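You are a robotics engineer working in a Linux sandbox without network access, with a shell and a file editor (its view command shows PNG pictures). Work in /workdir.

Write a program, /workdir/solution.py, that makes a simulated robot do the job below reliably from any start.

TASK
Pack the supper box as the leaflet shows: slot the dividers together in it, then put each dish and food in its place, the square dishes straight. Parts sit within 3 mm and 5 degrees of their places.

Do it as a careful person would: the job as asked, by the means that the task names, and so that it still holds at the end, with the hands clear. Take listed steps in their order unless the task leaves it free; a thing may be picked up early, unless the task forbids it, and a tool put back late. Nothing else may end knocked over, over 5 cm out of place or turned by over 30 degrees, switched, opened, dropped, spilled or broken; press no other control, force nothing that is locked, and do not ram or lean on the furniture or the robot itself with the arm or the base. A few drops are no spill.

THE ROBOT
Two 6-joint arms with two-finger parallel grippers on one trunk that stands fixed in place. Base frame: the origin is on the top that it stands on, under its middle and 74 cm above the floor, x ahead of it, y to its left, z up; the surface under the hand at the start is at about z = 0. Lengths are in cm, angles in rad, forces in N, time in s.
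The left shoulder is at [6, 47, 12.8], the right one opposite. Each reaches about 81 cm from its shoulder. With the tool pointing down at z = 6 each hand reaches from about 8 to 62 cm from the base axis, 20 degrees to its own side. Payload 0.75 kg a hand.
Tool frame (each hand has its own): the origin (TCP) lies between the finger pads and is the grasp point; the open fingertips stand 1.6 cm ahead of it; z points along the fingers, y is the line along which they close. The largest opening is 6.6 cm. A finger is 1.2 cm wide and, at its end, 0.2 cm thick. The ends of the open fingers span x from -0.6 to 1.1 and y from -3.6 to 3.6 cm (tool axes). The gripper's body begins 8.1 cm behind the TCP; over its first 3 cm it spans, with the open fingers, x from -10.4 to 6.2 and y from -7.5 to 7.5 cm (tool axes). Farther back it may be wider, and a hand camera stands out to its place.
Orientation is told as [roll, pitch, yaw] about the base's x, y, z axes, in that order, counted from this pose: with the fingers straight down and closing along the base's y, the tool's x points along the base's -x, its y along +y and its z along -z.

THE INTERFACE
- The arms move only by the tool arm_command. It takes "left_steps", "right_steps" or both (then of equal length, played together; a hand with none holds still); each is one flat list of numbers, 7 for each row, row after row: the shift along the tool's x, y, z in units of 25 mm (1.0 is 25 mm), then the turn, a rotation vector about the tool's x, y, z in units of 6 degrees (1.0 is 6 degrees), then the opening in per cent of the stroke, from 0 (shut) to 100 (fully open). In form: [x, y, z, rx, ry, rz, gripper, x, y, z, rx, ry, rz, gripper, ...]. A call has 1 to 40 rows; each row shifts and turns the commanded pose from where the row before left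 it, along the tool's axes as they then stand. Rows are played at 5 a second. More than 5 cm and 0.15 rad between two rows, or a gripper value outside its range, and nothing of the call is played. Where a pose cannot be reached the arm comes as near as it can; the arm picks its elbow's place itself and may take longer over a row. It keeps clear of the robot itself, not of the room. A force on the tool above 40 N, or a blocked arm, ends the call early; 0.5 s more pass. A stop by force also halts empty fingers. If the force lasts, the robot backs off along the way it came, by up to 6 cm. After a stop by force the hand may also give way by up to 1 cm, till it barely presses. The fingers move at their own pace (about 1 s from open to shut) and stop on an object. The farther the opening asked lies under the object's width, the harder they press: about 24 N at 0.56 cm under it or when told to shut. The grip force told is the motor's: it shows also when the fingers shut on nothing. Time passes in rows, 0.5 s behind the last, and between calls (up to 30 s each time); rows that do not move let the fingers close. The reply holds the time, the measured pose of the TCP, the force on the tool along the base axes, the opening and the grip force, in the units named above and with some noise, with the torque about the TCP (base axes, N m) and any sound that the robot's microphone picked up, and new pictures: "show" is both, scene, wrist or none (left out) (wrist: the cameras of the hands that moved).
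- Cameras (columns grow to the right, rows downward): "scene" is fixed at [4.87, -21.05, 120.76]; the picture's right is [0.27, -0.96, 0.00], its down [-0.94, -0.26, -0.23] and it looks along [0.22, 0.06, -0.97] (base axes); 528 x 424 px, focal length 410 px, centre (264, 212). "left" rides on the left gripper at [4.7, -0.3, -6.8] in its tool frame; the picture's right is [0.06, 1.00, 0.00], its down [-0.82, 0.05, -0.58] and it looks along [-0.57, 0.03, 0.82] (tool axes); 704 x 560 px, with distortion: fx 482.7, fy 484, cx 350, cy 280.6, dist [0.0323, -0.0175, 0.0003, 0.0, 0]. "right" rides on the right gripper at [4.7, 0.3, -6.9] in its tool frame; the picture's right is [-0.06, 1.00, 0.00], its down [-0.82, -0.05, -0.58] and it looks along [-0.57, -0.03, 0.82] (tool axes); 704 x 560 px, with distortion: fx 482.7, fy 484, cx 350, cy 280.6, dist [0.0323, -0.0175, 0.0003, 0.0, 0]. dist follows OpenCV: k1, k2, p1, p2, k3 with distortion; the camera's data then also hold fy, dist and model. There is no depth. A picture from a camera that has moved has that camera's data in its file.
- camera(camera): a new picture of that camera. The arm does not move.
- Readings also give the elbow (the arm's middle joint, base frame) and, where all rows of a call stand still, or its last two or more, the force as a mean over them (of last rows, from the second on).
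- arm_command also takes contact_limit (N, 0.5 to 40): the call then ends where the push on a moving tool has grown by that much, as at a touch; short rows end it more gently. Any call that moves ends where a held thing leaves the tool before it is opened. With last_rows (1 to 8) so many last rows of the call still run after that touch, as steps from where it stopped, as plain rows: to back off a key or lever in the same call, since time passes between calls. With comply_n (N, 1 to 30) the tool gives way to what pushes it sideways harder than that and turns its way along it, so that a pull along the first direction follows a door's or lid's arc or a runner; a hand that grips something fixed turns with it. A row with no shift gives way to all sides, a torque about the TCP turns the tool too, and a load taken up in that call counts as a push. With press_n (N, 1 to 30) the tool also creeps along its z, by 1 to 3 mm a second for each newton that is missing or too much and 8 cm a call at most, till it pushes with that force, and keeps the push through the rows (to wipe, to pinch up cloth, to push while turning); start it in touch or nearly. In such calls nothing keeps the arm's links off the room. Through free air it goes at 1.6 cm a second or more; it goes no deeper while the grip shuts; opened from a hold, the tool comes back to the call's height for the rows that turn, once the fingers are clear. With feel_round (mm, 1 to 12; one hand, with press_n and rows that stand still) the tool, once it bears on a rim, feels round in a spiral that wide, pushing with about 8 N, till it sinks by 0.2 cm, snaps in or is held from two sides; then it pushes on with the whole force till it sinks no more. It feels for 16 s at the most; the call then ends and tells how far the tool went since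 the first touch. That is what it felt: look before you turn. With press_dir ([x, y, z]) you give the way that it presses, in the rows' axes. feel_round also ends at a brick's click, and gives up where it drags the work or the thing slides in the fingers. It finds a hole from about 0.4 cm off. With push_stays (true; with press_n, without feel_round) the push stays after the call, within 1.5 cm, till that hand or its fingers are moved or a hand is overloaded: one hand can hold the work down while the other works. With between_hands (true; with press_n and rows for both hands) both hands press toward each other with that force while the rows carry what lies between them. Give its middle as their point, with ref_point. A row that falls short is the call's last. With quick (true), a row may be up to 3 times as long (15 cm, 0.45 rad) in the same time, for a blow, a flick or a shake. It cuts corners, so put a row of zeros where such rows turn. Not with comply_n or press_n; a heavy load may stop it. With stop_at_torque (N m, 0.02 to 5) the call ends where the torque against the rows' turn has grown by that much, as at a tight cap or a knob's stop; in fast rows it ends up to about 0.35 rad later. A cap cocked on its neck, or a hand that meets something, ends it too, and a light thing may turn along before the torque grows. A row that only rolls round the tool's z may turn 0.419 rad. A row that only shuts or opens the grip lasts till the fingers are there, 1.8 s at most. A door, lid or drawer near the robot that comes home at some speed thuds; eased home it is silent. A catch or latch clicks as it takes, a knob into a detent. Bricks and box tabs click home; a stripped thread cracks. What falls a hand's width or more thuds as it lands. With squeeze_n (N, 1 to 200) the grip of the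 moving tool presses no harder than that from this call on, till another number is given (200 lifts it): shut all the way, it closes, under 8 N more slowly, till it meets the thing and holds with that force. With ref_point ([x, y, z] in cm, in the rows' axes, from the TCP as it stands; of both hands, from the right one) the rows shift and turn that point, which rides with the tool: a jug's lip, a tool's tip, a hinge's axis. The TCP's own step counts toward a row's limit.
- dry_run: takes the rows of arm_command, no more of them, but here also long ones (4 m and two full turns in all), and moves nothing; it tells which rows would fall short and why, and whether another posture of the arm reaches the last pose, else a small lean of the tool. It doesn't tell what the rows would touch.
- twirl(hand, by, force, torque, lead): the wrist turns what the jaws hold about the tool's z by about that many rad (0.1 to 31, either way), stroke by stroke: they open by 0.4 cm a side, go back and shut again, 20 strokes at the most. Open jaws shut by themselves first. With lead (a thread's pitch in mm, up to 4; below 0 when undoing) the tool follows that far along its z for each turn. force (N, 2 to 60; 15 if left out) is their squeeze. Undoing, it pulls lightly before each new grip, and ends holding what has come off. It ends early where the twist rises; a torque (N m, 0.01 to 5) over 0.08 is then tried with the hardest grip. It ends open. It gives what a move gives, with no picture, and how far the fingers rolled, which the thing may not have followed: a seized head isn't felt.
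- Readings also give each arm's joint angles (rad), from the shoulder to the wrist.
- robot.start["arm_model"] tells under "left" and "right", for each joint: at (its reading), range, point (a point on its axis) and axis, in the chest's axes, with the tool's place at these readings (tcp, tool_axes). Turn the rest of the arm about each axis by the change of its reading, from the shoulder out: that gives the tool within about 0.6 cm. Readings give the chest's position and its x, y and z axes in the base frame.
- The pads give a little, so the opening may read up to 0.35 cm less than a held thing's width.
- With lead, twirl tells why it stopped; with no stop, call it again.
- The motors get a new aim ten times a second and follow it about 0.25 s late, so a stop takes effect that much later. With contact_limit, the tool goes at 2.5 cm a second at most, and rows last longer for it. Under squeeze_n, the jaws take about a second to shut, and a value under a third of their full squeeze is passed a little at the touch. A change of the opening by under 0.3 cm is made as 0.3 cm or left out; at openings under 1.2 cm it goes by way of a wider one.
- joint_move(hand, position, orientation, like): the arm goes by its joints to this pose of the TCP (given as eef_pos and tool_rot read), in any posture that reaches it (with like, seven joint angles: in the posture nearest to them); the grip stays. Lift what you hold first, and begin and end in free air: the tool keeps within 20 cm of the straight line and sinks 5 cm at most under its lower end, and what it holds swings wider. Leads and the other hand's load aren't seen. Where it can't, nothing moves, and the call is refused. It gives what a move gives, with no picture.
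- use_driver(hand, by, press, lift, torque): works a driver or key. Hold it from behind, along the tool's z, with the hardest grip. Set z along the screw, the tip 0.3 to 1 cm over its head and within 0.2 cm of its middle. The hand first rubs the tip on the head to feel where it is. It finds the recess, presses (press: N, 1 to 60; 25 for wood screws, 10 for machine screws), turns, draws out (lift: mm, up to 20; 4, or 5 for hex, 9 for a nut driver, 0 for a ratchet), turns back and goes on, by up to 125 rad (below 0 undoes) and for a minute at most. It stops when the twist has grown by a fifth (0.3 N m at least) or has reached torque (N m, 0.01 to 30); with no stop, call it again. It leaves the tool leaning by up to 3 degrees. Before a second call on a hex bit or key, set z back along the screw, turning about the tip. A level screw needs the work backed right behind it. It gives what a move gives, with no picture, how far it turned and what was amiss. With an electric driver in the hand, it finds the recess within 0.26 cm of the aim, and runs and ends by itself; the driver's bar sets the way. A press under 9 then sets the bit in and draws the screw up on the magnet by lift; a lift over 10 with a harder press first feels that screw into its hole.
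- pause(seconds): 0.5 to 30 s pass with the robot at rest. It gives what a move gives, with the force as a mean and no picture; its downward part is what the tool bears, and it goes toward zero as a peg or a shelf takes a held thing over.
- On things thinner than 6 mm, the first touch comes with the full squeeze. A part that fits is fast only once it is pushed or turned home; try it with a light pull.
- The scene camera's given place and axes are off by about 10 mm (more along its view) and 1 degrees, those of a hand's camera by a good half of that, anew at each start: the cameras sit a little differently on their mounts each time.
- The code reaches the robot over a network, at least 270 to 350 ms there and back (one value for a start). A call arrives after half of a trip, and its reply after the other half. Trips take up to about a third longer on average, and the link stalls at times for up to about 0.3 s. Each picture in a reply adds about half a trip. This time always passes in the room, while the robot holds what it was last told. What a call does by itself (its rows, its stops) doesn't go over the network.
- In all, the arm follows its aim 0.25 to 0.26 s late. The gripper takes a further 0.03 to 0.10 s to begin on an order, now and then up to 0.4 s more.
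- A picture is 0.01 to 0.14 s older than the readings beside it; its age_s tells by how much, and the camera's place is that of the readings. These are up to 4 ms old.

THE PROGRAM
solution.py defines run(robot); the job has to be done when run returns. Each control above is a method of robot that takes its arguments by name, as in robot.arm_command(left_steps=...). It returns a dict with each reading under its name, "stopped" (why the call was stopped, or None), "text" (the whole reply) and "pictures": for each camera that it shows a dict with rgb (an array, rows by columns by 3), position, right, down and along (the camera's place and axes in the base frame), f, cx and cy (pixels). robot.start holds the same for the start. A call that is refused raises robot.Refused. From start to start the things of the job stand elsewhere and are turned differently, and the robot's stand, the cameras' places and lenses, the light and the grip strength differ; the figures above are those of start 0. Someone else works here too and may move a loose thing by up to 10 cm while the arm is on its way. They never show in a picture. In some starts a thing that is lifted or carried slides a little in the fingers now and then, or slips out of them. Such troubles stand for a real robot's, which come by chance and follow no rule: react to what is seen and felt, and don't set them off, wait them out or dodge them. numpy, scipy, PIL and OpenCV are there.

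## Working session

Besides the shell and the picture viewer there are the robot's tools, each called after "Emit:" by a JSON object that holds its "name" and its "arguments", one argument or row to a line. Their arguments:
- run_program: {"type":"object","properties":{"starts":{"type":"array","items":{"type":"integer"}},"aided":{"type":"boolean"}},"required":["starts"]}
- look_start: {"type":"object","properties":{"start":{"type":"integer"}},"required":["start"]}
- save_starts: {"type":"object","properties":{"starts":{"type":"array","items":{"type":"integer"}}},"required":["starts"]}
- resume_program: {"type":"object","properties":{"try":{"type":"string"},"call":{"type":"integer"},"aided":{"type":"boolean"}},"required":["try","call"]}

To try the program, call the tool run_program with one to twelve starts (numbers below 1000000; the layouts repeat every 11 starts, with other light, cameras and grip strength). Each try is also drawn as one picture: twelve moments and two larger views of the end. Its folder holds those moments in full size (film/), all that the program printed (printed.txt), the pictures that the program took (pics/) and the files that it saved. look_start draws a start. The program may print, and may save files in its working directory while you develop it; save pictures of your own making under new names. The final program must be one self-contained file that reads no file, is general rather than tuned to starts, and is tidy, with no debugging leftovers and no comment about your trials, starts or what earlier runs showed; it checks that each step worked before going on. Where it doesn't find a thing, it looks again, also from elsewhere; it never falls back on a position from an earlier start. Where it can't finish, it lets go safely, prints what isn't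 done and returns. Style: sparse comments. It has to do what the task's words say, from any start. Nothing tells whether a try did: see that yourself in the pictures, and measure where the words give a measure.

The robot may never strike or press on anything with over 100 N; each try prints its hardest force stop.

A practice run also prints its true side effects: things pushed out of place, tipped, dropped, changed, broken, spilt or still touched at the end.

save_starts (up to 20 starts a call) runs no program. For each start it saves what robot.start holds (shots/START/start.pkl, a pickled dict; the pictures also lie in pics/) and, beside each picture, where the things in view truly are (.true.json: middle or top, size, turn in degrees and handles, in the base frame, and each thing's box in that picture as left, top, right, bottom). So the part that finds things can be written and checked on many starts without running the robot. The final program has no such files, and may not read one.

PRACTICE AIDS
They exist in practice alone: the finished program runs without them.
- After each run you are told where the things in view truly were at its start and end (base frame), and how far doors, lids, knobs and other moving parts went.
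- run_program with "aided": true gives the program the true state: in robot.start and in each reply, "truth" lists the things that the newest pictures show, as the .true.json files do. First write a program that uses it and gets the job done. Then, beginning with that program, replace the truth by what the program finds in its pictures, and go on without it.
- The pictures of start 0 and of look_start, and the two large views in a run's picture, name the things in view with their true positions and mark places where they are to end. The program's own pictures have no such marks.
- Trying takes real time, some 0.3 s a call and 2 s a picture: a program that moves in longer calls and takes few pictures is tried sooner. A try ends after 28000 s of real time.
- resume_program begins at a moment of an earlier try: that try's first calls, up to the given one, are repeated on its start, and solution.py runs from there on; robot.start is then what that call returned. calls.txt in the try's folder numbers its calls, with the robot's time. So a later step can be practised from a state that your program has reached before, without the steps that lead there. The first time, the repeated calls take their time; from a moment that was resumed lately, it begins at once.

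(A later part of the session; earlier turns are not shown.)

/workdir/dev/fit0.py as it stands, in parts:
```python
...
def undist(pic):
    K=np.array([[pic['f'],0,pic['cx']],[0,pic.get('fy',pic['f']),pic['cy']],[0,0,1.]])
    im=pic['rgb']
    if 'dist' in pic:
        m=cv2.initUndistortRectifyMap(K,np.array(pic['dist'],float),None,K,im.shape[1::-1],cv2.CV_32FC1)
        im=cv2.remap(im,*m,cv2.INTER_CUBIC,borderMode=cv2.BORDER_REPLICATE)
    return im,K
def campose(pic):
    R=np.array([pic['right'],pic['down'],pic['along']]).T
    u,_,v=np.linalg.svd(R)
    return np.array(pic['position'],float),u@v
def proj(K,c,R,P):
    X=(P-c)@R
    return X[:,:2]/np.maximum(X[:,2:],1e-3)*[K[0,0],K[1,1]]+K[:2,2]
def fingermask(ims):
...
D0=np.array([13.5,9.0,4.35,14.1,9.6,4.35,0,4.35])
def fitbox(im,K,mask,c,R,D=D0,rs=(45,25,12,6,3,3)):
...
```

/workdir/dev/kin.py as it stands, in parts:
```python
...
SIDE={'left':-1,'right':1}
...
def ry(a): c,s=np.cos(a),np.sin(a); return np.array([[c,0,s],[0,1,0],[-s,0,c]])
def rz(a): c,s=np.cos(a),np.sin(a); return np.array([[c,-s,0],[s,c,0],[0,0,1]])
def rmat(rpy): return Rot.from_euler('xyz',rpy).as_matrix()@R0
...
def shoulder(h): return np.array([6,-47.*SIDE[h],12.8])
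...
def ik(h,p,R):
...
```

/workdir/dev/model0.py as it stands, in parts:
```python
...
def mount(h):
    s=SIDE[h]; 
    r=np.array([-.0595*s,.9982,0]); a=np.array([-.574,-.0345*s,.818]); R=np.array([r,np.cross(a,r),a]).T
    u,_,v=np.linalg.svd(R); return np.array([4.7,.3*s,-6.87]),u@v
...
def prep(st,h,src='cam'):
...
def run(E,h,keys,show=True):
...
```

View /workdir/w/a.png

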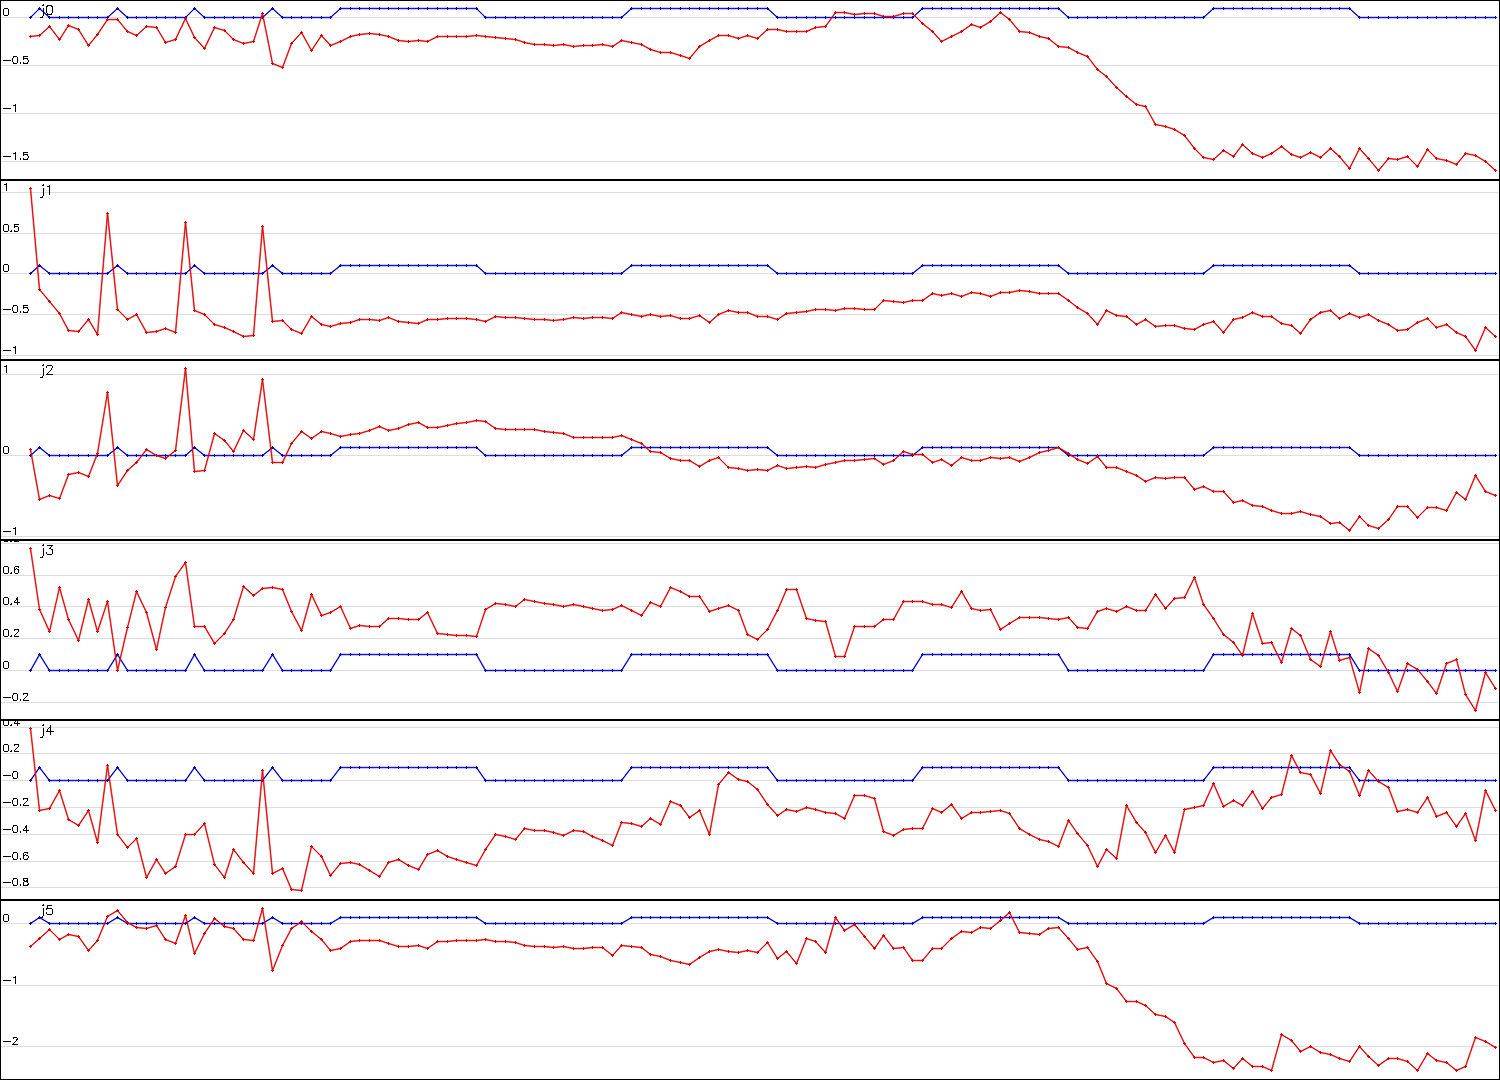

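```bash
cd /workdir; python3 - <<'EOF'
import sys; sys.path.insert(0,'/workdir/dev')
from model0 import *
for st in (8,6):
  for h in SIDE:
    A=prep(st,h); B=prep(st,h,'tool')
    d=np.degrees([a['q']-b['q'] for a,b in zip(A,B)])
    sg=np.array([SIDE[h],1,1,SIDE[h],1,SIDE[h]])
    J=np.array([np.delete(b['read'][h+'_joint angles'],2)*sg for b in B])
    dj=np.degrees(np.array([b['q'] for b in B])-J); dc=np.degrees(np.array([b['q'] for b in A])-J)
    print(st,h,'cam-tool',d.mean(0),d.std(0)); print('    tool-joint',dj.mean(0),dj.std(0)); print('    cam-joint',dc.mean(0),dc.std(0))
    D=[]
    for e in A:
        pm,Rm=mount(h); Rt=e['R']@Rm.T; pt=e['c']-Rt@pm
        D.append(np.r_[pt-e['read'][h+'_eef_pos'],np.degrees(Rot.from_matrix(Rt@rmat(e['read'][h+'_tool_rot']).T).as_rotvec())])
    print('    world',np.mean(D,0),np.std(D,0))
print()
for i in range(0,20,2):
    s=pickle.load(open(f'/workdir/shots/{i}/start.pkl','rb')); o=[]
    for h in SIDE:
        c,R=campose(s['pictures'][h]); pm,Rm=mount(h); Rt=R@Rm.T; pt=c-Rt@pm
        o.append(np.r_[pt-s[h+'_eef_pos'],np.degrees(Rot.from_matrix(Rt@rmat(s[h+'_tool_rot']).T).as_rotvec())])
    print(i,*o,s['pictures']['left']['age_s'])
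EOF
```

```text
8 left cam-tool [-0.073 -0.211  0.328  0.052 -0.153 -0.105] [0.061 0.107 0.222 0.052 0.133 0.097]
    tool-joint [ 0.015 -0.084  0.105 -0.001 -0.04  -0.039] [0.043 0.052 0.06  0.051 0.055 0.06 ]
    cam-joint [-0.058 -0.294  0.433  0.05  -0.193 -0.143] [0.072 0.123 0.235 0.061 0.128 0.088]
    world [-0.069  0.048 -0.021  0.001 -0.045  0.06 ] [0.024 0.022 0.021 0.043 0.038 0.038]
8 right cam-tool [ 0.005 -0.024  0.038 -0.035 -0.035 -0.038] [0.032 0.08  0.15  0.055 0.097 0.05 ]
    tool-joint [-0.003 -0.093  0.105  0.027 -0.041  0.04 ] [0.04  0.062 0.087 0.057 0.085 0.061]
    cam-joint [ 0.001 -0.116  0.143 -0.008 -0.076  0.002] [0.04  0.05  0.097 0.045 0.079 0.05 ]
    world [ 0.006 -0.002  0.003  0.006 -0.044  0.041] [0.023 0.022 0.02  0.046 0.047 0.029]
6 left cam-tool [-0.164  0.105 -0.134  0.094 -0.043 -0.283] [0.043 0.095 0.196 0.074 0.149 0.086]
    tool-joint [ 0.008 -0.124  0.173 -0.018 -0.085 -0.035] [0.039 0.059 0.101 0.071 0.093 0.062]
    cam-joint [-0.156 -0.018  0.039  0.076 -0.128 -0.318] [0.042 0.068 0.136 0.078 0.103 0.073]
    world [-0.055 -0.108 -0.014 -0.021 -0.057  0.126] [0.02  0.021 0.035 0.051 0.055 0.034]
6 right cam-tool [-0.021 -0.036  0.024 -0.048 -0.014 -0.116] [0.032 0.055 0.092 0.043 0.078 0.056]
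    tool-joint [ 0.011 -0.1    0.131 -0.003 -0.041  0.027] [0.037 0.057 0.071 0.061 0.069 0.068]
    cam-joint [-0.01  -0.136  0.156 -0.051 -0.054 -0.089] [0.045 0.054 0.077 0.058 0.048 0.056]
    world [ 0.02  -0.028  0.013 -0.021 -0.056  0.096] [0.017 0.018 0.013 0.035 0.034 0.045]

0 [-0.092  0.045 -0.02  -0.068 -0.055  0.035] [-0.002 -0.066  0.017 -0.031 -0.077 -0.04 ] 0.107
2 [ 0.158  0.019 -0.028  0.023 -0.071 -0.085] [ 0.01   0.026  0.026 -0.015  0.01  -0.058] 0.022
4 [ 0.049  0.125 -0.017  0.097  0.066  0.01 ] [ 0.004  0.011  0.004  0.093  0.025 -0.024] 0.025
6 [-0.075 -0.057 -0.014 -0.03  -0.05   0.089] [ 0.019 -0.032  0.044 -0.009 -0.074  0.148] 0.026
8 [-0.088  0.095 -0.036  0.027 -0.028  0.097] [-0.009 -0.026  0.007  0.07  -0.043 -0.037] 0.023
10 [-0.058 -0.049 -0.024  0.035  0.04   0.024] [ 0.03  -0.042  0.01   0.048  0.071 -0.029] 0.035
12 [-0.135 -0.025  0.002  0.076  0.002 -0.05 ] [-0.013 -0.012  0.001 -0.02   0.02  -0.008] 0.085
14 [-0.044 -0.087  0.004 -0.114 -0.025  0.086] [-0.017 -0.012  0.01  -0.057 -0.037  0.103] 0.034
16 [-0.074  0.08  -0.006 -0.045  0.028 -0.096] [-0.015 -0.05   0.008  0.     0.03  -0.132] 0.031
18 [ 0.036  0.125 -0.026 -0.011 -0.016 -0.005] [-0.013 -0.004  0.013  0.042 -0.014 -0.072] 0.042
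```

```bash
cd /workdir; cat > dev/ba1.py <<'EOF'
import sys; sys.path.insert(0,'/workdir/dev')
import fit0
from model0 import *
GAM=float(sys.argv[1]) if __name__=='__main__' else 2.2
def search(im,mask,uv,n,kind,r):
    s=np.arange(-r-4,r+4.01,.5); t=n[:,::-1]*[1,-1]; pr=0
    for o in(-2,0,2):
        xy=(uv[:,None]+s[None,:,None]*n[:,None]+o*t[:,None]).astype(np.float32)
        pr=pr+cv2.remap(im,xy[...,0],xy[...,1],cv2.INTER_LINEAR)/3
    f=np.where((kind!=1)[:,None],pr[...,1]-pr[...,0],pr.mean(2))
    g=f[:,4:]-f[:,:-4]; ss=s[2:-2]
    k=np.argmax(g[:,4:-4],1)+4; i=np.arange(len(k)); b0=g[i,k]
    if GAM!=1 and r<=6:
        pl=(np.maximum(pr,0)/255)**GAM
        f=np.where((kind!=1)[:,None],pl[...,1]-pl[...,0],pl.mean(2)); g=f[:,4:]-f[:,:-4]
        k=k-2+np.argmax(g[i[:,None],k[:,None]+np.arange(-2,3)],1)
    a,b,c=g[i,k-1],g[i,k],g[i,k+1]
    d=ss[k]+.5*np.clip((a-c)/(2*np.minimum(a-2*b+c,-1e-6)),-1,1)
    q=uv+d[:,None]*n; H,W=mask.shape
    good=(b0>12)&(q[:,0]>5)&(q[:,0]<W-6)&(q[:,1]>5)&(q[:,1]<H-6)
    good&=mask[np.clip(q[:,1].astype(int),0,H-1),np.clip(q[:,0].astype(int),0,W-1)]==0
    return q,good
fit0.search=search
def load(run,box):
    L=pickle.load(open(f'/workdir/runs/{run}/log.pkl','rb')); Rb=rz(np.radians(box[2])); pb=np.array([box[0],box[1],0]); out={}
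    for h in SIDE:
        E=[e for e in L if e['h']==h and e['tag']=='box']; U=[undist(e['pic']) for e in E]; mask=fingermask([u[0] for u in U]); out[h]=[]
        for e,(im,K) in zip(E,U):
            c,R=campose(e['pic']); f=fitbox(im,K,mask,Rb.T@(c-pb),Rb.T@R)
            if f is None or f['frac']<.8: continue
            pm,Rm=mount(h); Rt=R@Rm.T; r=((proj(K,f['c'],f['R'],f['P'])-f['q'])*f['nrm']).sum(1)
            out[h].append(dict(f=f,K=K,Rb=Rb,pb=pb,q=ik(h,c-Rt@pm,Rt),tau=np.zeros(6),dir=np.zeros(6),use=f['good']&(np.abs(r)<1.5)&(np.arange(len(r))%3==0)))
    return L,out
if __name__=='__main__':
    res={}
    for name,box in(('004_start8',(23.1,7.2,-7)),('004_start6',(35.4,-6.4,-82)),('005_start8',(23.1,7.2,-7)),('005_start19',(23.1,7.2,-7)),('005_start30',(23.1,7.2,-7))):
        L,out=load(name,box)
        for h in SIDE:
            X=run(out[h],h,['off','mnt','base','dim'],False); res[name,h]=X; print(name,h,len(out[h]),D0+X['dim'],X['mnt'][:3],np.degrees(X['mnt'][3:]))
    pickle.dump(res,open(f'/workdir/w/cal{GAM}.pkl','wb'))
EOF
export OMP_NUM_THREADS=1 OPENBLAS_NUM_THREADS=1; (python3 dev/ba1.py 1 > w/o8.txt & python3 dev/ba1.py 2.2 > w/o6.txt; wait); cat w/o8.txt w/o6.txt | sed "s/\['off.*\]//" | paste - - 
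python3 - <<'EOF'
import sys; sys.path.insert(0,'/workdir/dev')
from model0 import *
for st in (8,6):
  L=pickle.load(open(f'/workdir/runs/004_start{st}/log.pkl','rb'))
  for h in SIDE:
    sg=np.array([SIDE[h],1,1,SIDE[h],1,SIDE[h]]); E=[e['read'] for e in L if e['h']==h]
    def res(x):
        o=[]
        for e in E:
            q=np.delete(e[h+'_joint angles'],2)*sg
            R=rz(q[0])@ry(q[1]); p=shoulder(h)+x[4:7]*0+R@[x[0],0,x[1]]; R=R@ry(q[2]); p=p+R[:,2]*x[2]; R=R@rz(q[3])@ry(q[4]); o.append(p+R[:,2]*x[3]-e[h+'_eef_pos'])
        return np.concatenate(o)
    o=least_squares(res,[6,30,30,20,0,0,0]); print(st,h,o.x[:4],o.fun.std())
EOF
```

```text
    rms 0.357	004_start8 left 44 [13.534  9.027  4.317 14.084  9.578  4.364  0.024  4.369] [-0.081 -0.432  0.3  ] [-0.194  0.137  0.2  ]
    rms 0.359	004_start8 right 45 [13.511  9.02   4.298 14.055  9.576  4.369  0.008  4.382] [0.154 0.267 0.972] [0.329 0.396 0.508]
    rms 0.499	004_start6 left 44 [13.519  9.025  4.313 14.069  9.555  4.354  0.034  4.394] [-0.097 -0.045  0.43 ] [-0.405 -0.388 -0.163]
    rms 0.356	004_start6 right 45 [13.53   9.028  4.302 14.067  9.565  4.351  0.026  4.395] [-0.177  0.201 -0.505] [ 0.545 -0.82  -0.351]
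    rms 0.332	005_start8 left 14 [13.545  9.027  4.326 14.086  9.579  4.372  0.009  4.342] [-0.066 -0.4    0.305] [-0.246  0.107  0.227]
    rms 0.304	005_start8 right 14 [13.527  9.021  4.302 14.077  9.582  4.362  0.015  4.393] [0.143 0.241 0.858] [0.23  0.465 0.534]
    rms 0.292	005_start19 left 14 [13.541  9.02   4.331 14.092  9.58   4.373  0.01   4.342] [-0.261 -0.072  0.137] [-0.118 -0.013  0.053]
    rms 0.321	005_start19 right 14 [13.544  9.032  4.305 14.077  9.584  4.35   0.011  4.392] [ 0.206 -0.094 -0.068] [ 0.549 -0.516  0.629]
    rms 0.299	005_start30 left 13 [13.546  9.025  4.335 14.102  9.59   4.377  0.01   4.332] [-0.526  0.266 -0.142] [0.32  0.232 0.029]
    rms 0.330	005_start30 right 14 [13.531  9.03   4.313 14.069  9.583  4.367  0.018  4.368] [-0.486  0.779 -0.139] [-0.467 -0.374  0.33 ]
    rms 0.329	004_start8 left 45 [13.515  9.003  4.293 14.089  9.59   4.38   0.033  4.376] [-0.088 -0.435  0.317] [-0.198  0.138  0.201]
    rms 0.382	004_start8 right 45 [13.501  8.995  4.283 14.061  9.579  4.381  0.018  4.381] [0.146 0.265 0.982] [0.332 0.394 0.509]
    rms 0.612	004_start6 left 45 [13.5    9.008  4.284 14.08   9.561  4.388  0.048  4.383] [-0.105 -0.062  0.416] [-0.428 -0.361 -0.159]
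    rms 0.362	004_start6 right 45 [13.501  9.003  4.285 14.078  9.576  4.384  0.036  4.381] [-0.186  0.198 -0.5  ] [ 0.55  -0.808 -0.353]
    rms 0.361	005_start8 left 14 [13.521  9.006  4.305 14.096  9.597  4.382  0.025  4.352] [-0.074 -0.406  0.303] [-0.252  0.12   0.229]
    rms 0.342	005_start8 right 14 [13.521  9.002  4.286 14.086  9.596  4.374  0.032  4.396] [0.166 0.243 0.86 ] [0.231 0.422 0.533]
    rms 0.332	005_start19 left 14 [13.52   9.001  4.319 14.102  9.598  4.384  0.022  4.342] [-0.261 -0.071  0.138] [-0.118 -0.012  0.054]
    rms 0.340	005_start19 right 14 [13.534  9.012  4.277 14.086  9.6    4.365  0.024  4.401] [ 0.205 -0.08  -0.067] [ 0.575 -0.514  0.625]
    rms 0.340	005_start30 left 14 [13.531  9.008  4.321 14.112  9.607  4.39   0.021  4.331] [-0.515  0.263 -0.144] [0.307 0.22  0.033]
    rms 0.398	005_start30 right 14 [13.53   9.014  4.283 14.083  9.601  4.372  0.026  4.39 ] [-0.505  0.789 -0.163] [-0.467 -0.331  0.332]
8 left [ 5.962 29.984 30.004 19.958] 0.02427830728557847
8 right [ 5.967 30.006 29.995 19.968] 0.02823771568630674
6 left [ 5.946 30.002 30.009 19.977] 0.026212824521378332
6 right [ 5.95  29.994 30.006 19.971] 0.026549125904670297
```

```bash
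cd /workdir; ls; ls dev w runs | head -150; wc -l dev/*.py; cat dev/kin.py
```

```text
dev
pics
runs
shots
solution.py
start0
w
dev:
ba1.py
base0.py
crop.py
fit0.py
jit.py
kin.py
model0.py
mont.py
plot.py

runs:
002_start1
003_start0
004_start6
004_start8
005_start19
005_start30
005_start8
006_start5
006_start8
007_start8
008_start8

w:
a.png
b.png
c.png
cal1.0.pkl
cal2.2.pkl
fit6.pkl
fit8.pkl
leftA.png
m6.png
m8.png
o6.txt
o8.txt
rightA.png
scenesA.png
scenesB.png
   40 dev/ba1.py
   34 dev/base0.py
   11 dev/crop.py
   98 dev/fit0.py
   15 dev/jit.py
   58 dev/kin.py
   71 dev/model0.py
   16 dev/mont.py
   15 dev/plot.py
  358 total
import numpy as np, pickle, os, sys, time
from scipy.spatial.transform import Rotation as Rot
R0=np.diag([-1.,1,-1])
SIDE={'left':-1,'right':1}
def rx(a): c,s=np.cos(a),np.sin(a); return np.array([[1,0,0],[0,c,-s],[0,s,c]])
def ry(a): c,s=np.cos(a),np.sin(a); return np.array([[c,0,s],[0,1,0],[-s,0,c]])
def rz(a): c,s=np.cos(a),np.sin(a); return np.array([[c,-s,0],[s,c,0],[0,0,1]])
def rmat(rpy): return Rot.from_euler('xyz',rpy).as_matrix()@R0
def down(yaw,tilt=0): return rz(np.radians(yaw))@ry(-np.radians(tilt))@R0
LT=19.97
LO=np.array([-3.054,-1.815,.035,-3.054,-1.83,-3.054]); HI=np.array([3.054,1.22,3.106,3.054,2.199,3.054])
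def shoulder(h): return np.array([6,-47.*SIDE[h],12.8])
def fk(h,q):
    R=rz(q[0])@ry(q[1]); p=shoulder(h)+R@[6,0,30]
    R=R@ry(q[2]); p=p+R[:,2]*30
    R=R@rz(q[3])@ry(q[4])@rz(q[5])
    return p+R[:,2]*LT,R
def ik(h,p,R):
    w=np.asarray(p)-R[:,2]*LT-shoulder(h)
    q0=np.arctan2(w[1],w[0]); r=np.hypot(w[0],w[1]); d=np.linalg.norm(w); L1=np.hypot(6,30)
    c=(d*d-L1*L1-900)/(2*L1*30)
    if abs(c)>1: return None
    e=np.arccos(c); a=np.arctan2(r,w[2])-np.arctan2(30*np.sin(e),L1+30*c)
    q1=a-np.arctan2(6,30); q2=e+np.arctan2(6,30)
    M=(rz(q0)@ry(q1+q2)).T@R
    q4=np.arccos(np.clip(M[2,2],-1,1)); q3=np.arctan2(M[1,2],M[0,2]); q5=np.arctan2(M[2,1],-M[2,0])
    return np.array([q0,q1,q2,q3,q4,q5])
def ok(q,m=.08): return q is not None and (q>LO+m).all() and (q<HI-m).all() and q[2]>.45 and abs(q[3])<1.4 and q[4]>.3
class Bot:
    def __init__(s,robot):
        s.r=robot; s.last=robot.start; s.log=[]
        s.cmd={h:s.pose(h) for h in('left','right')}; s.grip={'left':100,'right':100}
    def pose(s,h): return np.array(s.last[h+'_eef_pos'],float),rmat(s.last[h+'_tool_rot'])
    def play(s,h,poses,**k):
        p0,Ra=s.cmd[h]; out=[]
        for p,R in poses:
            out+=list(Ra.T@(p-p0)/2.5)+list(Rot.from_matrix(Ra.T@R).as_rotvec()/np.radians(6))+[s.grip[h]]
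            p0,Ra=p,R
        s.cmd[h]=(p0,Ra); out=[float(x) for x in out]
        for i in range(0,len(out),280):
            s.last=s.r.arm_command(**{h+'_steps':out[i:i+280]},**k)
        q,Q=s.pose(h)
        print(h,'t',s.last['time_s'],'to',np.round(p0,2),'err',np.round(q-p0,2),np.round(np.degrees(Rot.from_matrix(Q@Ra.T).as_rotvec()),2),'F',s.last[h+'_ft_force'],'open',s.last[h+'_opening'],s.last[h+'_grip_force'],s.last['stopped'])
        return s.last
    def go(s,h,p,R,step=2.5,ang=.13,grip=None,hold=0,**k):
        if grip is not None: s.grip[h]=grip
        p=np.array(p,float); p0,Ra=s.cmd[h]
        qa,qb=ik(h,p0,Ra),ik(h,p,R)
        n=max(1,int(np.ceil(max(np.linalg.norm(p-p0)/step,np.abs(qa-qb).sum()/ang/1.0 if False else Rot.from_matrix(Ra.T@R).magnitude()/ang))))
        while True:
            P=[(p0+(p-p0)*i/n,fk(h,qa+(qb-qa)*i/n)[1]) for i in range(n+1)]
            if max(Rot.from_matrix(a[1].T@b[1]).magnitude() for a,b in zip(P,P[1:]))<=ang*1.05: break
            n+=1
        return s.play(h,P[1:]+[P[-1]]*hold,**k)
    def snap(s,h,tag=''):
        r=s.r.camera(camera=h)
        s.log.append(dict(tag=tag,h=h,pic=r['pictures'][h],read={k:v for k,v in s.last.items() if k not in('pictures','text','truth')},truth=r.get('truth'),cmd=dict(s.cmd))); return r
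    def save(s): pickle.dump(s.log,open('log.pkl','wb'))
```

```bash
cd /workdir; cat dev/fit0.py dev/model0.py dev/ba1.py dev/mont.py dev/crop.py
```

```text
import sys; sys.path.insert(0,'/workdir/dev')
from kin import *
import cv2
from scipy.optimize import least_squares
def undist(pic):
    K=np.array([[pic['f'],0,pic['cx']],[0,pic.get('fy',pic['f']),pic['cy']],[0,0,1.]])
    im=pic['rgb']
    if 'dist' in pic:
        m=cv2.initUndistortRectifyMap(K,np.array(pic['dist'],float),None,K,im.shape[1::-1],cv2.CV_32FC1)
        im=cv2.remap(im,*m,cv2.INTER_CUBIC,borderMode=cv2.BORDER_REPLICATE)
    return im,K
def campose(pic):
    R=np.array([pic['right'],pic['down'],pic['along']]).T
    u,_,v=np.linalg.svd(R)
    return np.array(pic['position'],float),u@v
def proj(K,c,R,P):
    X=(P-c)@R
    return X[:,:2]/np.maximum(X[:,2:],1e-3)*[K[0,0],K[1,1]]+K[:2,2]
def fingermask(ims):
    g=np.percentile(np.array([i.max(2) for i in ims]),75,axis=0)
    m=(g<85).astype(np.uint8)
    m=cv2.morphologyEx(m,cv2.MORPH_OPEN,np.ones((5,5)))
    n,l,st,_=cv2.connectedComponentsWithStats(m)
    out=np.zeros_like(m)
    for k in np.argsort(-st[1:,4])[:2]+1:
        cv2.fillConvexPoly(out,cv2.convexHull(np.argwhere(l==k)[:,::-1].astype(np.int32)),1)
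    return cv2.dilate(out,np.ones((9,9)))
def boxedges(c,D):
    # c: camera in box frame; D=(inner a, inner b, inner z, outer a, outer b, outer z)
    P=[];T=[];kind=[]
    for ax,sg in((0,1),(0,-1),(1,1),(1,-1)):
        L=(9.0,13.5)[ax]-.5; s=np.linspace(-L,L,int(L*4))
        for k,(o,z) in enumerate(((D[ax],D[2]),(D[3+ax],D[5]))):
            out=c[ax]*sg>o
            if k==1 and out: continue
            p=np.zeros((len(s),3)); p[:,ax]=sg*o; p[:,1-ax]=s; p[:,2]=z
            if k==0 and out: p[:,ax]=sg*(D[ax]+D[6]); p[:,2]=D[7]
            t=np.zeros(3); t[1-ax]=sg*(1 if ax==0 else -1)
            P.append(p);T.append(np.tile(t,(len(s),1)));kind.append(np.full(len(s),k+2*out))
    return np.vstack(P),np.vstack(T),np.concatenate(kind)
def search(im,mask,uv,n,kind,r):
    s=np.arange(-r-3,r+3.01,.5)
    t=n[:,::-1]*[1,-1]
    pr=0
    for o in(-2,0,2):
        xy=(uv[:,None]+s[None,:,None]*n[:,None]+o*t[:,None]).astype(np.float32)
        pr=pr+cv2.remap(im,xy[...,0],xy[...,1],cv2.INTER_LINEAR)/3
    red=pr[...,0]-pr[...,1]; lum=pr.mean(2)
    f=np.where((kind!=1)[:,None],-red,lum)
    g=f[:,4:]-f[:,:-4]; ss=s[2:-2]
    # darkness on the rim side
    k=np.argmax(g[:,2:-2],1)+2; i=np.arange(len(k))
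    a,b,c=g[i,k-1],g[i,k],g[i,k+1]
    d=ss[k]+.5*np.clip((a-c)/(2*np.minimum(a-2*b+c,-1e-6)),-1,1)
    q=uv+d[:,None]*n
    H,W=mask.shape
    good=(b>12)&(q[:,0]>5)&(q[:,0]<W-6)&(q[:,1]>5)&(q[:,1]<H-6)
    good&=mask[np.clip(q[:,1].astype(int),0,H-1),np.clip(q[:,0].astype(int),0,W-1)]==0
    return q,good
D0=np.array([13.5,9.0,4.35,14.1,9.6,4.35,0,4.35])
def fitbox(im,K,mask,c,R,D=D0,rs=(45,25,12,6,3,3)):
    imf=im.astype(np.float32)
    for r in rs:
        P,T,kind=boxedges(c,D)
        uv=proj(K,c,R,P); t=proj(K,c,R,P+.01*T)-uv; t/=np.linalg.norm(t,axis=1)[:,None]
        n=np.c_[-t[:,1],t[:,0]]
        q,good=search(imf,mask,uv,n,kind,r)
        good&=((P-c)@R)[:,2]>3
        if r>10: good&=kind!=1
        if good.sum()<20: return None
        def res(x): return np.r_[((proj(K,c+x[:3],R@Rot.from_rotvec(x[3:]).as_matrix(),P[good])-q[good])*n[good]).sum(1),x[:3]/3,x[3:]/.1]
        o=least_squares(res,np.zeros(6),loss='cauchy',f_scale=max(r/6,.5))
        c=c+o.x[:3];R=R@Rot.from_rotvec(o.x[3:]).as_matrix()
    e=o.fun[:-6]; inl=np.abs(e)<1.5
    cov=np.linalg.inv(o.jac.T@o.jac)
    return dict(c=c,R=R,rms=np.sqrt(np.mean(e[inl]**2)),n=inl.sum(),frac=inl.mean(),q=q,nrm=n,good=good,kind=kind,P=P,sd=np.sqrt(np.diag(cov)),c0=c)
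def draw(im,K,f):
    o=im[...,::-1].copy()
    for u,q,g in zip(proj(K,f['c'],f['R'],f['P']),f['q'],f['good']):
        if g: cv2.circle(o,tuple(np.round(q).astype(int)),1,(0,255,0) if np.linalg.norm(u-q)<2 else (255,0,0),-1)
    return o
if __name__=='__main__':
  from mont import mont
  for st,(bx,by,yaw) in ((8,(23.1,7.2,-7)),(6,(35.4,-6.4,-82))):
    L=pickle.load(open(f'/workdir/runs/004_start{st}/log.pkl','rb'))
    Rb=rz(np.radians(yaw)); pb=np.array([bx,by,0]); out=[]; dr=[]
    for h in SIDE:
        E=[e for e in L if e['h']==h and e['tag']=='box']
        U=[undist(e['pic']) for e in E]; mask=fingermask([u[0] for u in U])
        for e,(im,K) in zip(E,U):
            c,R=campose(e['pic'])
            f=fitbox(im,K,mask,Rb.T@(c-pb),Rb.T@R)
            if f is None: print('none'); continue
            ct,Rt=Rb@f['c']+pb,Rb@f['R']
            if len(out)%6==0: print(st,h,np.round(ct-c,2),np.round(np.degrees(Rot.from_matrix(Rt@R.T).as_rotvec()),2),'rms %.2f n %d frac %.2f'%(f['rms'],f['n'],f['frac']),np.round(f['sd'][:3],3))
            out.append(dict(h=h,f=f,K=K,c=c,R=R,read=e['read'],cmd=e['cmd'],Rb=Rb,pb=pb)); dr.append(draw(im,K,f))
    pickle.dump(out,open(f'/workdir/w/fit{st}.pkl','wb'))
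    mont(dr[::8],f'/workdir/w/m{st}.png',4,.6)
import sys; sys.path.insert(0,'/workdir/dev')
from fit0 import *
np.set_printoptions(precision=3,suppress=True,linewidth=170)
def mount(h):
    s=SIDE[h]; 
    r=np.array([-.0595*s,.9982,0]); a=np.array([-.574,-.0345*s,.818]); R=np.array([r,np.cross(a,r),a]).T
    u,_,v=np.linalg.svd(R); return np.array([4.7,.3*s,-6.87]),u@v
def chain(h,q):
    R=rz(q[0]); p=shoulder(h); P=[p,p]; A=[R[:,2],R[:,1]]
    R=R@ry(q[1]); p=p+R@[6,0,30]; P.append(p); A.append(R[:,1])
    R=R@ry(q[2]); p=p+R[:,2]*30; P+=[p,p,p]; A.append(R[:,2])
    R=R@rz(q[3]); A.append(R[:,1]); R=R@ry(q[4])@rz(q[5]); A.append(R[:,2])
    return np.array(P),np.array(A),p+R[:,2]*LT,R
def torque(h,q):
    P,A,p,R=chain(h,q)
    M=[(1,1.2,(P[1]+P[2])/2),(2,1.1,(P[2]+P[3])/2),(4,.4,P[3]),(6,.9,P[3]+R[:,2]*9-R[:,0]*1)]
    return np.array([sum(A[j]@np.cross(c-P[j],[0,0,-9.81*m])/100 for k,m,c in M if j<=k) for j in range(6)])
def prep(st,h,src='cam'):
    E=[e for e in pickle.load(open(f'/workdir/w/fit{st}.pkl','rb')) if e['h']==h]
    pm,Rm=mount(h); prev=None
    for e in E:
        if src=='cam': Rt=e['R']@Rm.T; pt=e['c']-Rt@pm
        else: pt,Rt=np.array(e['read'][h+'_eef_pos']),rmat(e['read'][h+'_tool_rot'])
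        e['q']=ik(h,pt,Rt); e['tau']=torque(h,e['q']); e['qc']=ik(h,*e['cmd'][h])
        e['dir']=np.sign(e['qc']-prev) if prev is not None else np.zeros(6); prev=e['qc']
        f=e['f']; r=((proj(e['K'],f['c'],f['R'],f['P'])-f['q'])*f['nrm']).sum(1)
        e['use']=f['good']&(np.abs(r)<1.5)&(np.arange(len(r))%3==0)
    return E
NP=dict(off=6,mnt=6,base=6,flex=6,back=6,dirn=6,link=5,sinq=6,cosq=6,f=1,dim=8)
def predict(h,e,X):
    q=e['q']+X['off']+X['flex']*e['tau']*.01+X['back']*np.tanh(e['tau']/.05)+X['dirn']*e['dir']+X['sinq']*np.sin(e['q'])+X['cosq']*np.cos(e['q'])
    L=X['link']
    R=rz(q[0])@ry(q[1]); p=R@[6,L[3],30+L[0]]
    R=R@ry(q[2]); p=p+R[:,2]*(30+L[1])
    R=R@rz(q[3]); p=p+R[:,1]*L[4]; R=R@ry(q[4])@rz(q[5]); p=p+R[:,2]*LT
    pm,Rm=mount(h); p=p+R@(pm+X['mnt'][:3]); R=R@Rot.from_rotvec(X['mnt'][3:]).as_matrix()@Rm
    Rb=Rot.from_rotvec(X['base'][3:]).as_matrix()
    return Rb@p+shoulder(h)+X['base'][:3],Rb@R
SD=dict(off=[.05]*6,mnt=[.5]*3+[.02]*3,base=[.3]*3+[.01]*3,flex=[1]*6,back=[.02]*6,dirn=[.01]*6,link=[.5]*5,sinq=[.02]*6,cosq=[.02]*6,f=[.01],dim=[.1]*8)
def run(E,h,keys,show=True):
    def unpack(x):
        X={k:np.zeros(n) for k,n in NP.items()}; i=0
        for k in keys: X[k]=x[i:i+NP[k]]; i+=NP[k]
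        return X
    sd=np.concatenate([SD[k] for k in keys])
    def res(x):
        X=unpack(x); out=[]
        for e in E:
            c,R=predict(h,e,X); f=e['f']; u=e['use']; K=e['K'].copy(); K[:2,:2]*=1+X['f'][0]
            P=boxedges(f['c0'],D0+X['dim'])[0] if 'dim' in keys else f['P']
            if len(P)!=len(u): P=f['P']
            out.append(((proj(K,e['Rb'].T@(c-e['pb']),e['Rb'].T@R,P[u])-f['q'][u])*f['nrm'][u]).sum(1))
        return np.concatenate(out+[x/sd*3])
    o=least_squares(res,np.zeros(len(sd)),x_scale=sd,max_nfev=12)
    X=unpack(o.x); print('  ',keys,'rms %.3f'%np.sqrt(np.mean(o.fun[:-len(sd)]**2)))
    if show:
        for k in keys: print('        ',k,X[k]*(np.array([1,1,1,57.3,57.3,57.3]) if k in('mnt','base') else 57.3 if k in('off','back','dirn','sinq','cosq') else 1))
    return X
if __name__=='__main__':
  st=int(sys.argv[1])
  for h in SIDE:
    print(st,h)
    E=prep(st,h,'tool'); run(E,h,['off','mnt','base','flex','back'],False)
    E=prep(st,h)
    run(E,h,['off','mnt'],False)
    run(E,h,['off','mnt','base'],False)
    run(E,h,['off','mnt','base','flex'],False)
    run(E,h,['off','mnt','base','flex','back'])
    run(E,h,['off','mnt','base','flex','back','dirn'],False)
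    run(E,h,['off','mnt','base','flex','back','sinq','cosq'],False)
    run(E,h,list(NP))
import sys; sys.path.insert(0,'/workdir/dev')
import fit0
from model0 import *
GAM=float(sys.argv[1]) if __name__=='__main__' else 2.2
def search(im,mask,uv,n,kind,r):
    s=np.arange(-r-4,r+4.01,.5); t=n[:,::-1]*[1,-1]; pr=0
    for o in(-2,0,2):
        xy=(uv[:,None]+s[None,:,None]*n[:,None]+o*t[:,None]).astype(np.float32)
        pr=pr+cv2.remap(im,xy[...,0],xy[...,1],cv2.INTER_LINEAR)/3
    f=np.where((kind!=1)[:,None],pr[...,1]-pr[...,0],pr.mean(2))
    g=f[:,4:]-f[:,:-4]; ss=s[2:-2]
    k=np.argmax(g[:,4:-4],1)+4; i=np.arange(len(k)); b0=g[i,k]
    if GAM!=1 and r<=6:
        pl=(np.maximum(pr,0)/255)**GAM
        f=np.where((kind!=1)[:,None],pl[...,1]-pl[...,0],pl.mean(2)); g=f[:,4:]-f[:,:-4]
        k=k-2+np.argmax(g[i[:,None],k[:,None]+np.arange(-2,3)],1)
    a,b,c=g[i,k-1],g[i,k],g[i,k+1]
    d=ss[k]+.5*np.clip((a-c)/(2*np.minimum(a-2*b+c,-1e-6)),-1,1)
    q=uv+d[:,None]*n; H,W=mask.shape
    good=(b0>12)&(q[:,0]>5)&(q[:,0]<W-6)&(q[:,1]>5)&(q[:,1]<H-6)
    good&=mask[np.clip(q[:,1].astype(int),0,H-1),np.clip(q[:,0].astype(int),0,W-1)]==0
    return q,good
fit0.search=search
def load(run,box):
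    L=pickle.load(open(f'/workdir/runs/{run}/log.pkl','rb')); Rb=rz(np.radians(box[2])); pb=np.array([box[0],box[1],0]); out={}
    for h in SIDE:
        E=[e for e in L if e['h']==h and e['tag']=='box']; U=[undist(e['pic']) for e in E]; mask=fingermask([u[0] for u in U]); out[h]=[]
        for e,(im,K) in zip(E,U):
            c,R=campose(e['pic']); f=fitbox(im,K,mask,Rb.T@(c-pb),Rb.T@R)
            if f is None or f['frac']<.8: continue
            pm,Rm=mount(h); Rt=R@Rm.T; r=((proj(K,f['c'],f['R'],f['P'])-f['q'])*f['nrm']).sum(1)
            out[h].append(dict(f=f,K=K,Rb=Rb,pb=pb,q=ik(h,c-Rt@pm,Rt),tau=np.zeros(6),dir=np.zeros(6),use=f['good']&(np.abs(r)<1.5)&(np.arange(len(r))%3==0)))
    return L,out
if __name__=='__main__':
    res={}
    for name,box in(('004_start8',(23.1,7.2,-7)),('004_start6',(35.4,-6.4,-82)),('005_start8',(23.1,7.2,-7)),('005_start19',(23.1,7.2,-7)),('005_start30',(23.1,7.2,-7))):
        L,out=load(name,box)
        for h in SIDE:
            X=run(out[h],h,['off','mnt','base','dim'],False); res[name,h]=X; print(name,h,len(out[h]),D0+X['dim'],X['mnt'][:3],np.degrees(X['mnt'][3:]))
    pickle.dump(res,open(f'/workdir/w/cal{GAM}.pkl','wb'))
import sys,cv2,numpy as np,os
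def mont(files,out,cols=3,scale=1.0,rot=False):
    ims=[]
    for f in files:
        im=cv2.imread(f) if isinstance(f,str) else f
        if rot: im=im[::-1,::-1].copy()
        if scale!=1: im=cv2.resize(im,None,fx=scale,fy=scale,interpolation=cv2.INTER_AREA if scale<1 else cv2.INTER_CUBIC)
        if isinstance(f,str): cv2.putText(im,os.path.basename(f)[:-4],(4,16),0,.5,(0,255,0),1)
        ims.append(im)
    H=max(i.shape[0] for i in ims);W=max(i.shape[1] for i in ims)
    rows=(len(ims)+cols-1)//cols
    o=np.zeros((rows*H,cols*W,3),np.uint8)
    for k,im in enumerate(ims): o[k//cols*H:k//cols*H+im.shape[0],k%cols*W:k%cols*W+im.shape[1]]=im
    cv2.imwrite(out,o)
if __name__=='__main__':
    mont(sys.argv[4:],sys.argv[1],int(sys.argv[2]),float(sys.argv[3].rstrip('r')),sys.argv[3].endswith('r'))
import sys,cv2,numpy as np
sys.path.insert(0,'/workdir/dev')
from mont import mont
# usage: crop.py out cols scale gamma file:x0,y0,x1,y1 ...
ims=[]
for a in sys.argv[5:]:
    f,b=a.split(':'); x0,y0,x1,y1=map(int,b.split(','))
    im=cv2.imread(f)[y0:y1,x0:x1]
    im=(255*(im/255.)**float(sys.argv[4])).astype(np.uint8)
    ims.append(im)
mont(ims,sys.argv[1],int(sys.argv[2]),float(sys.argv[3]))
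```

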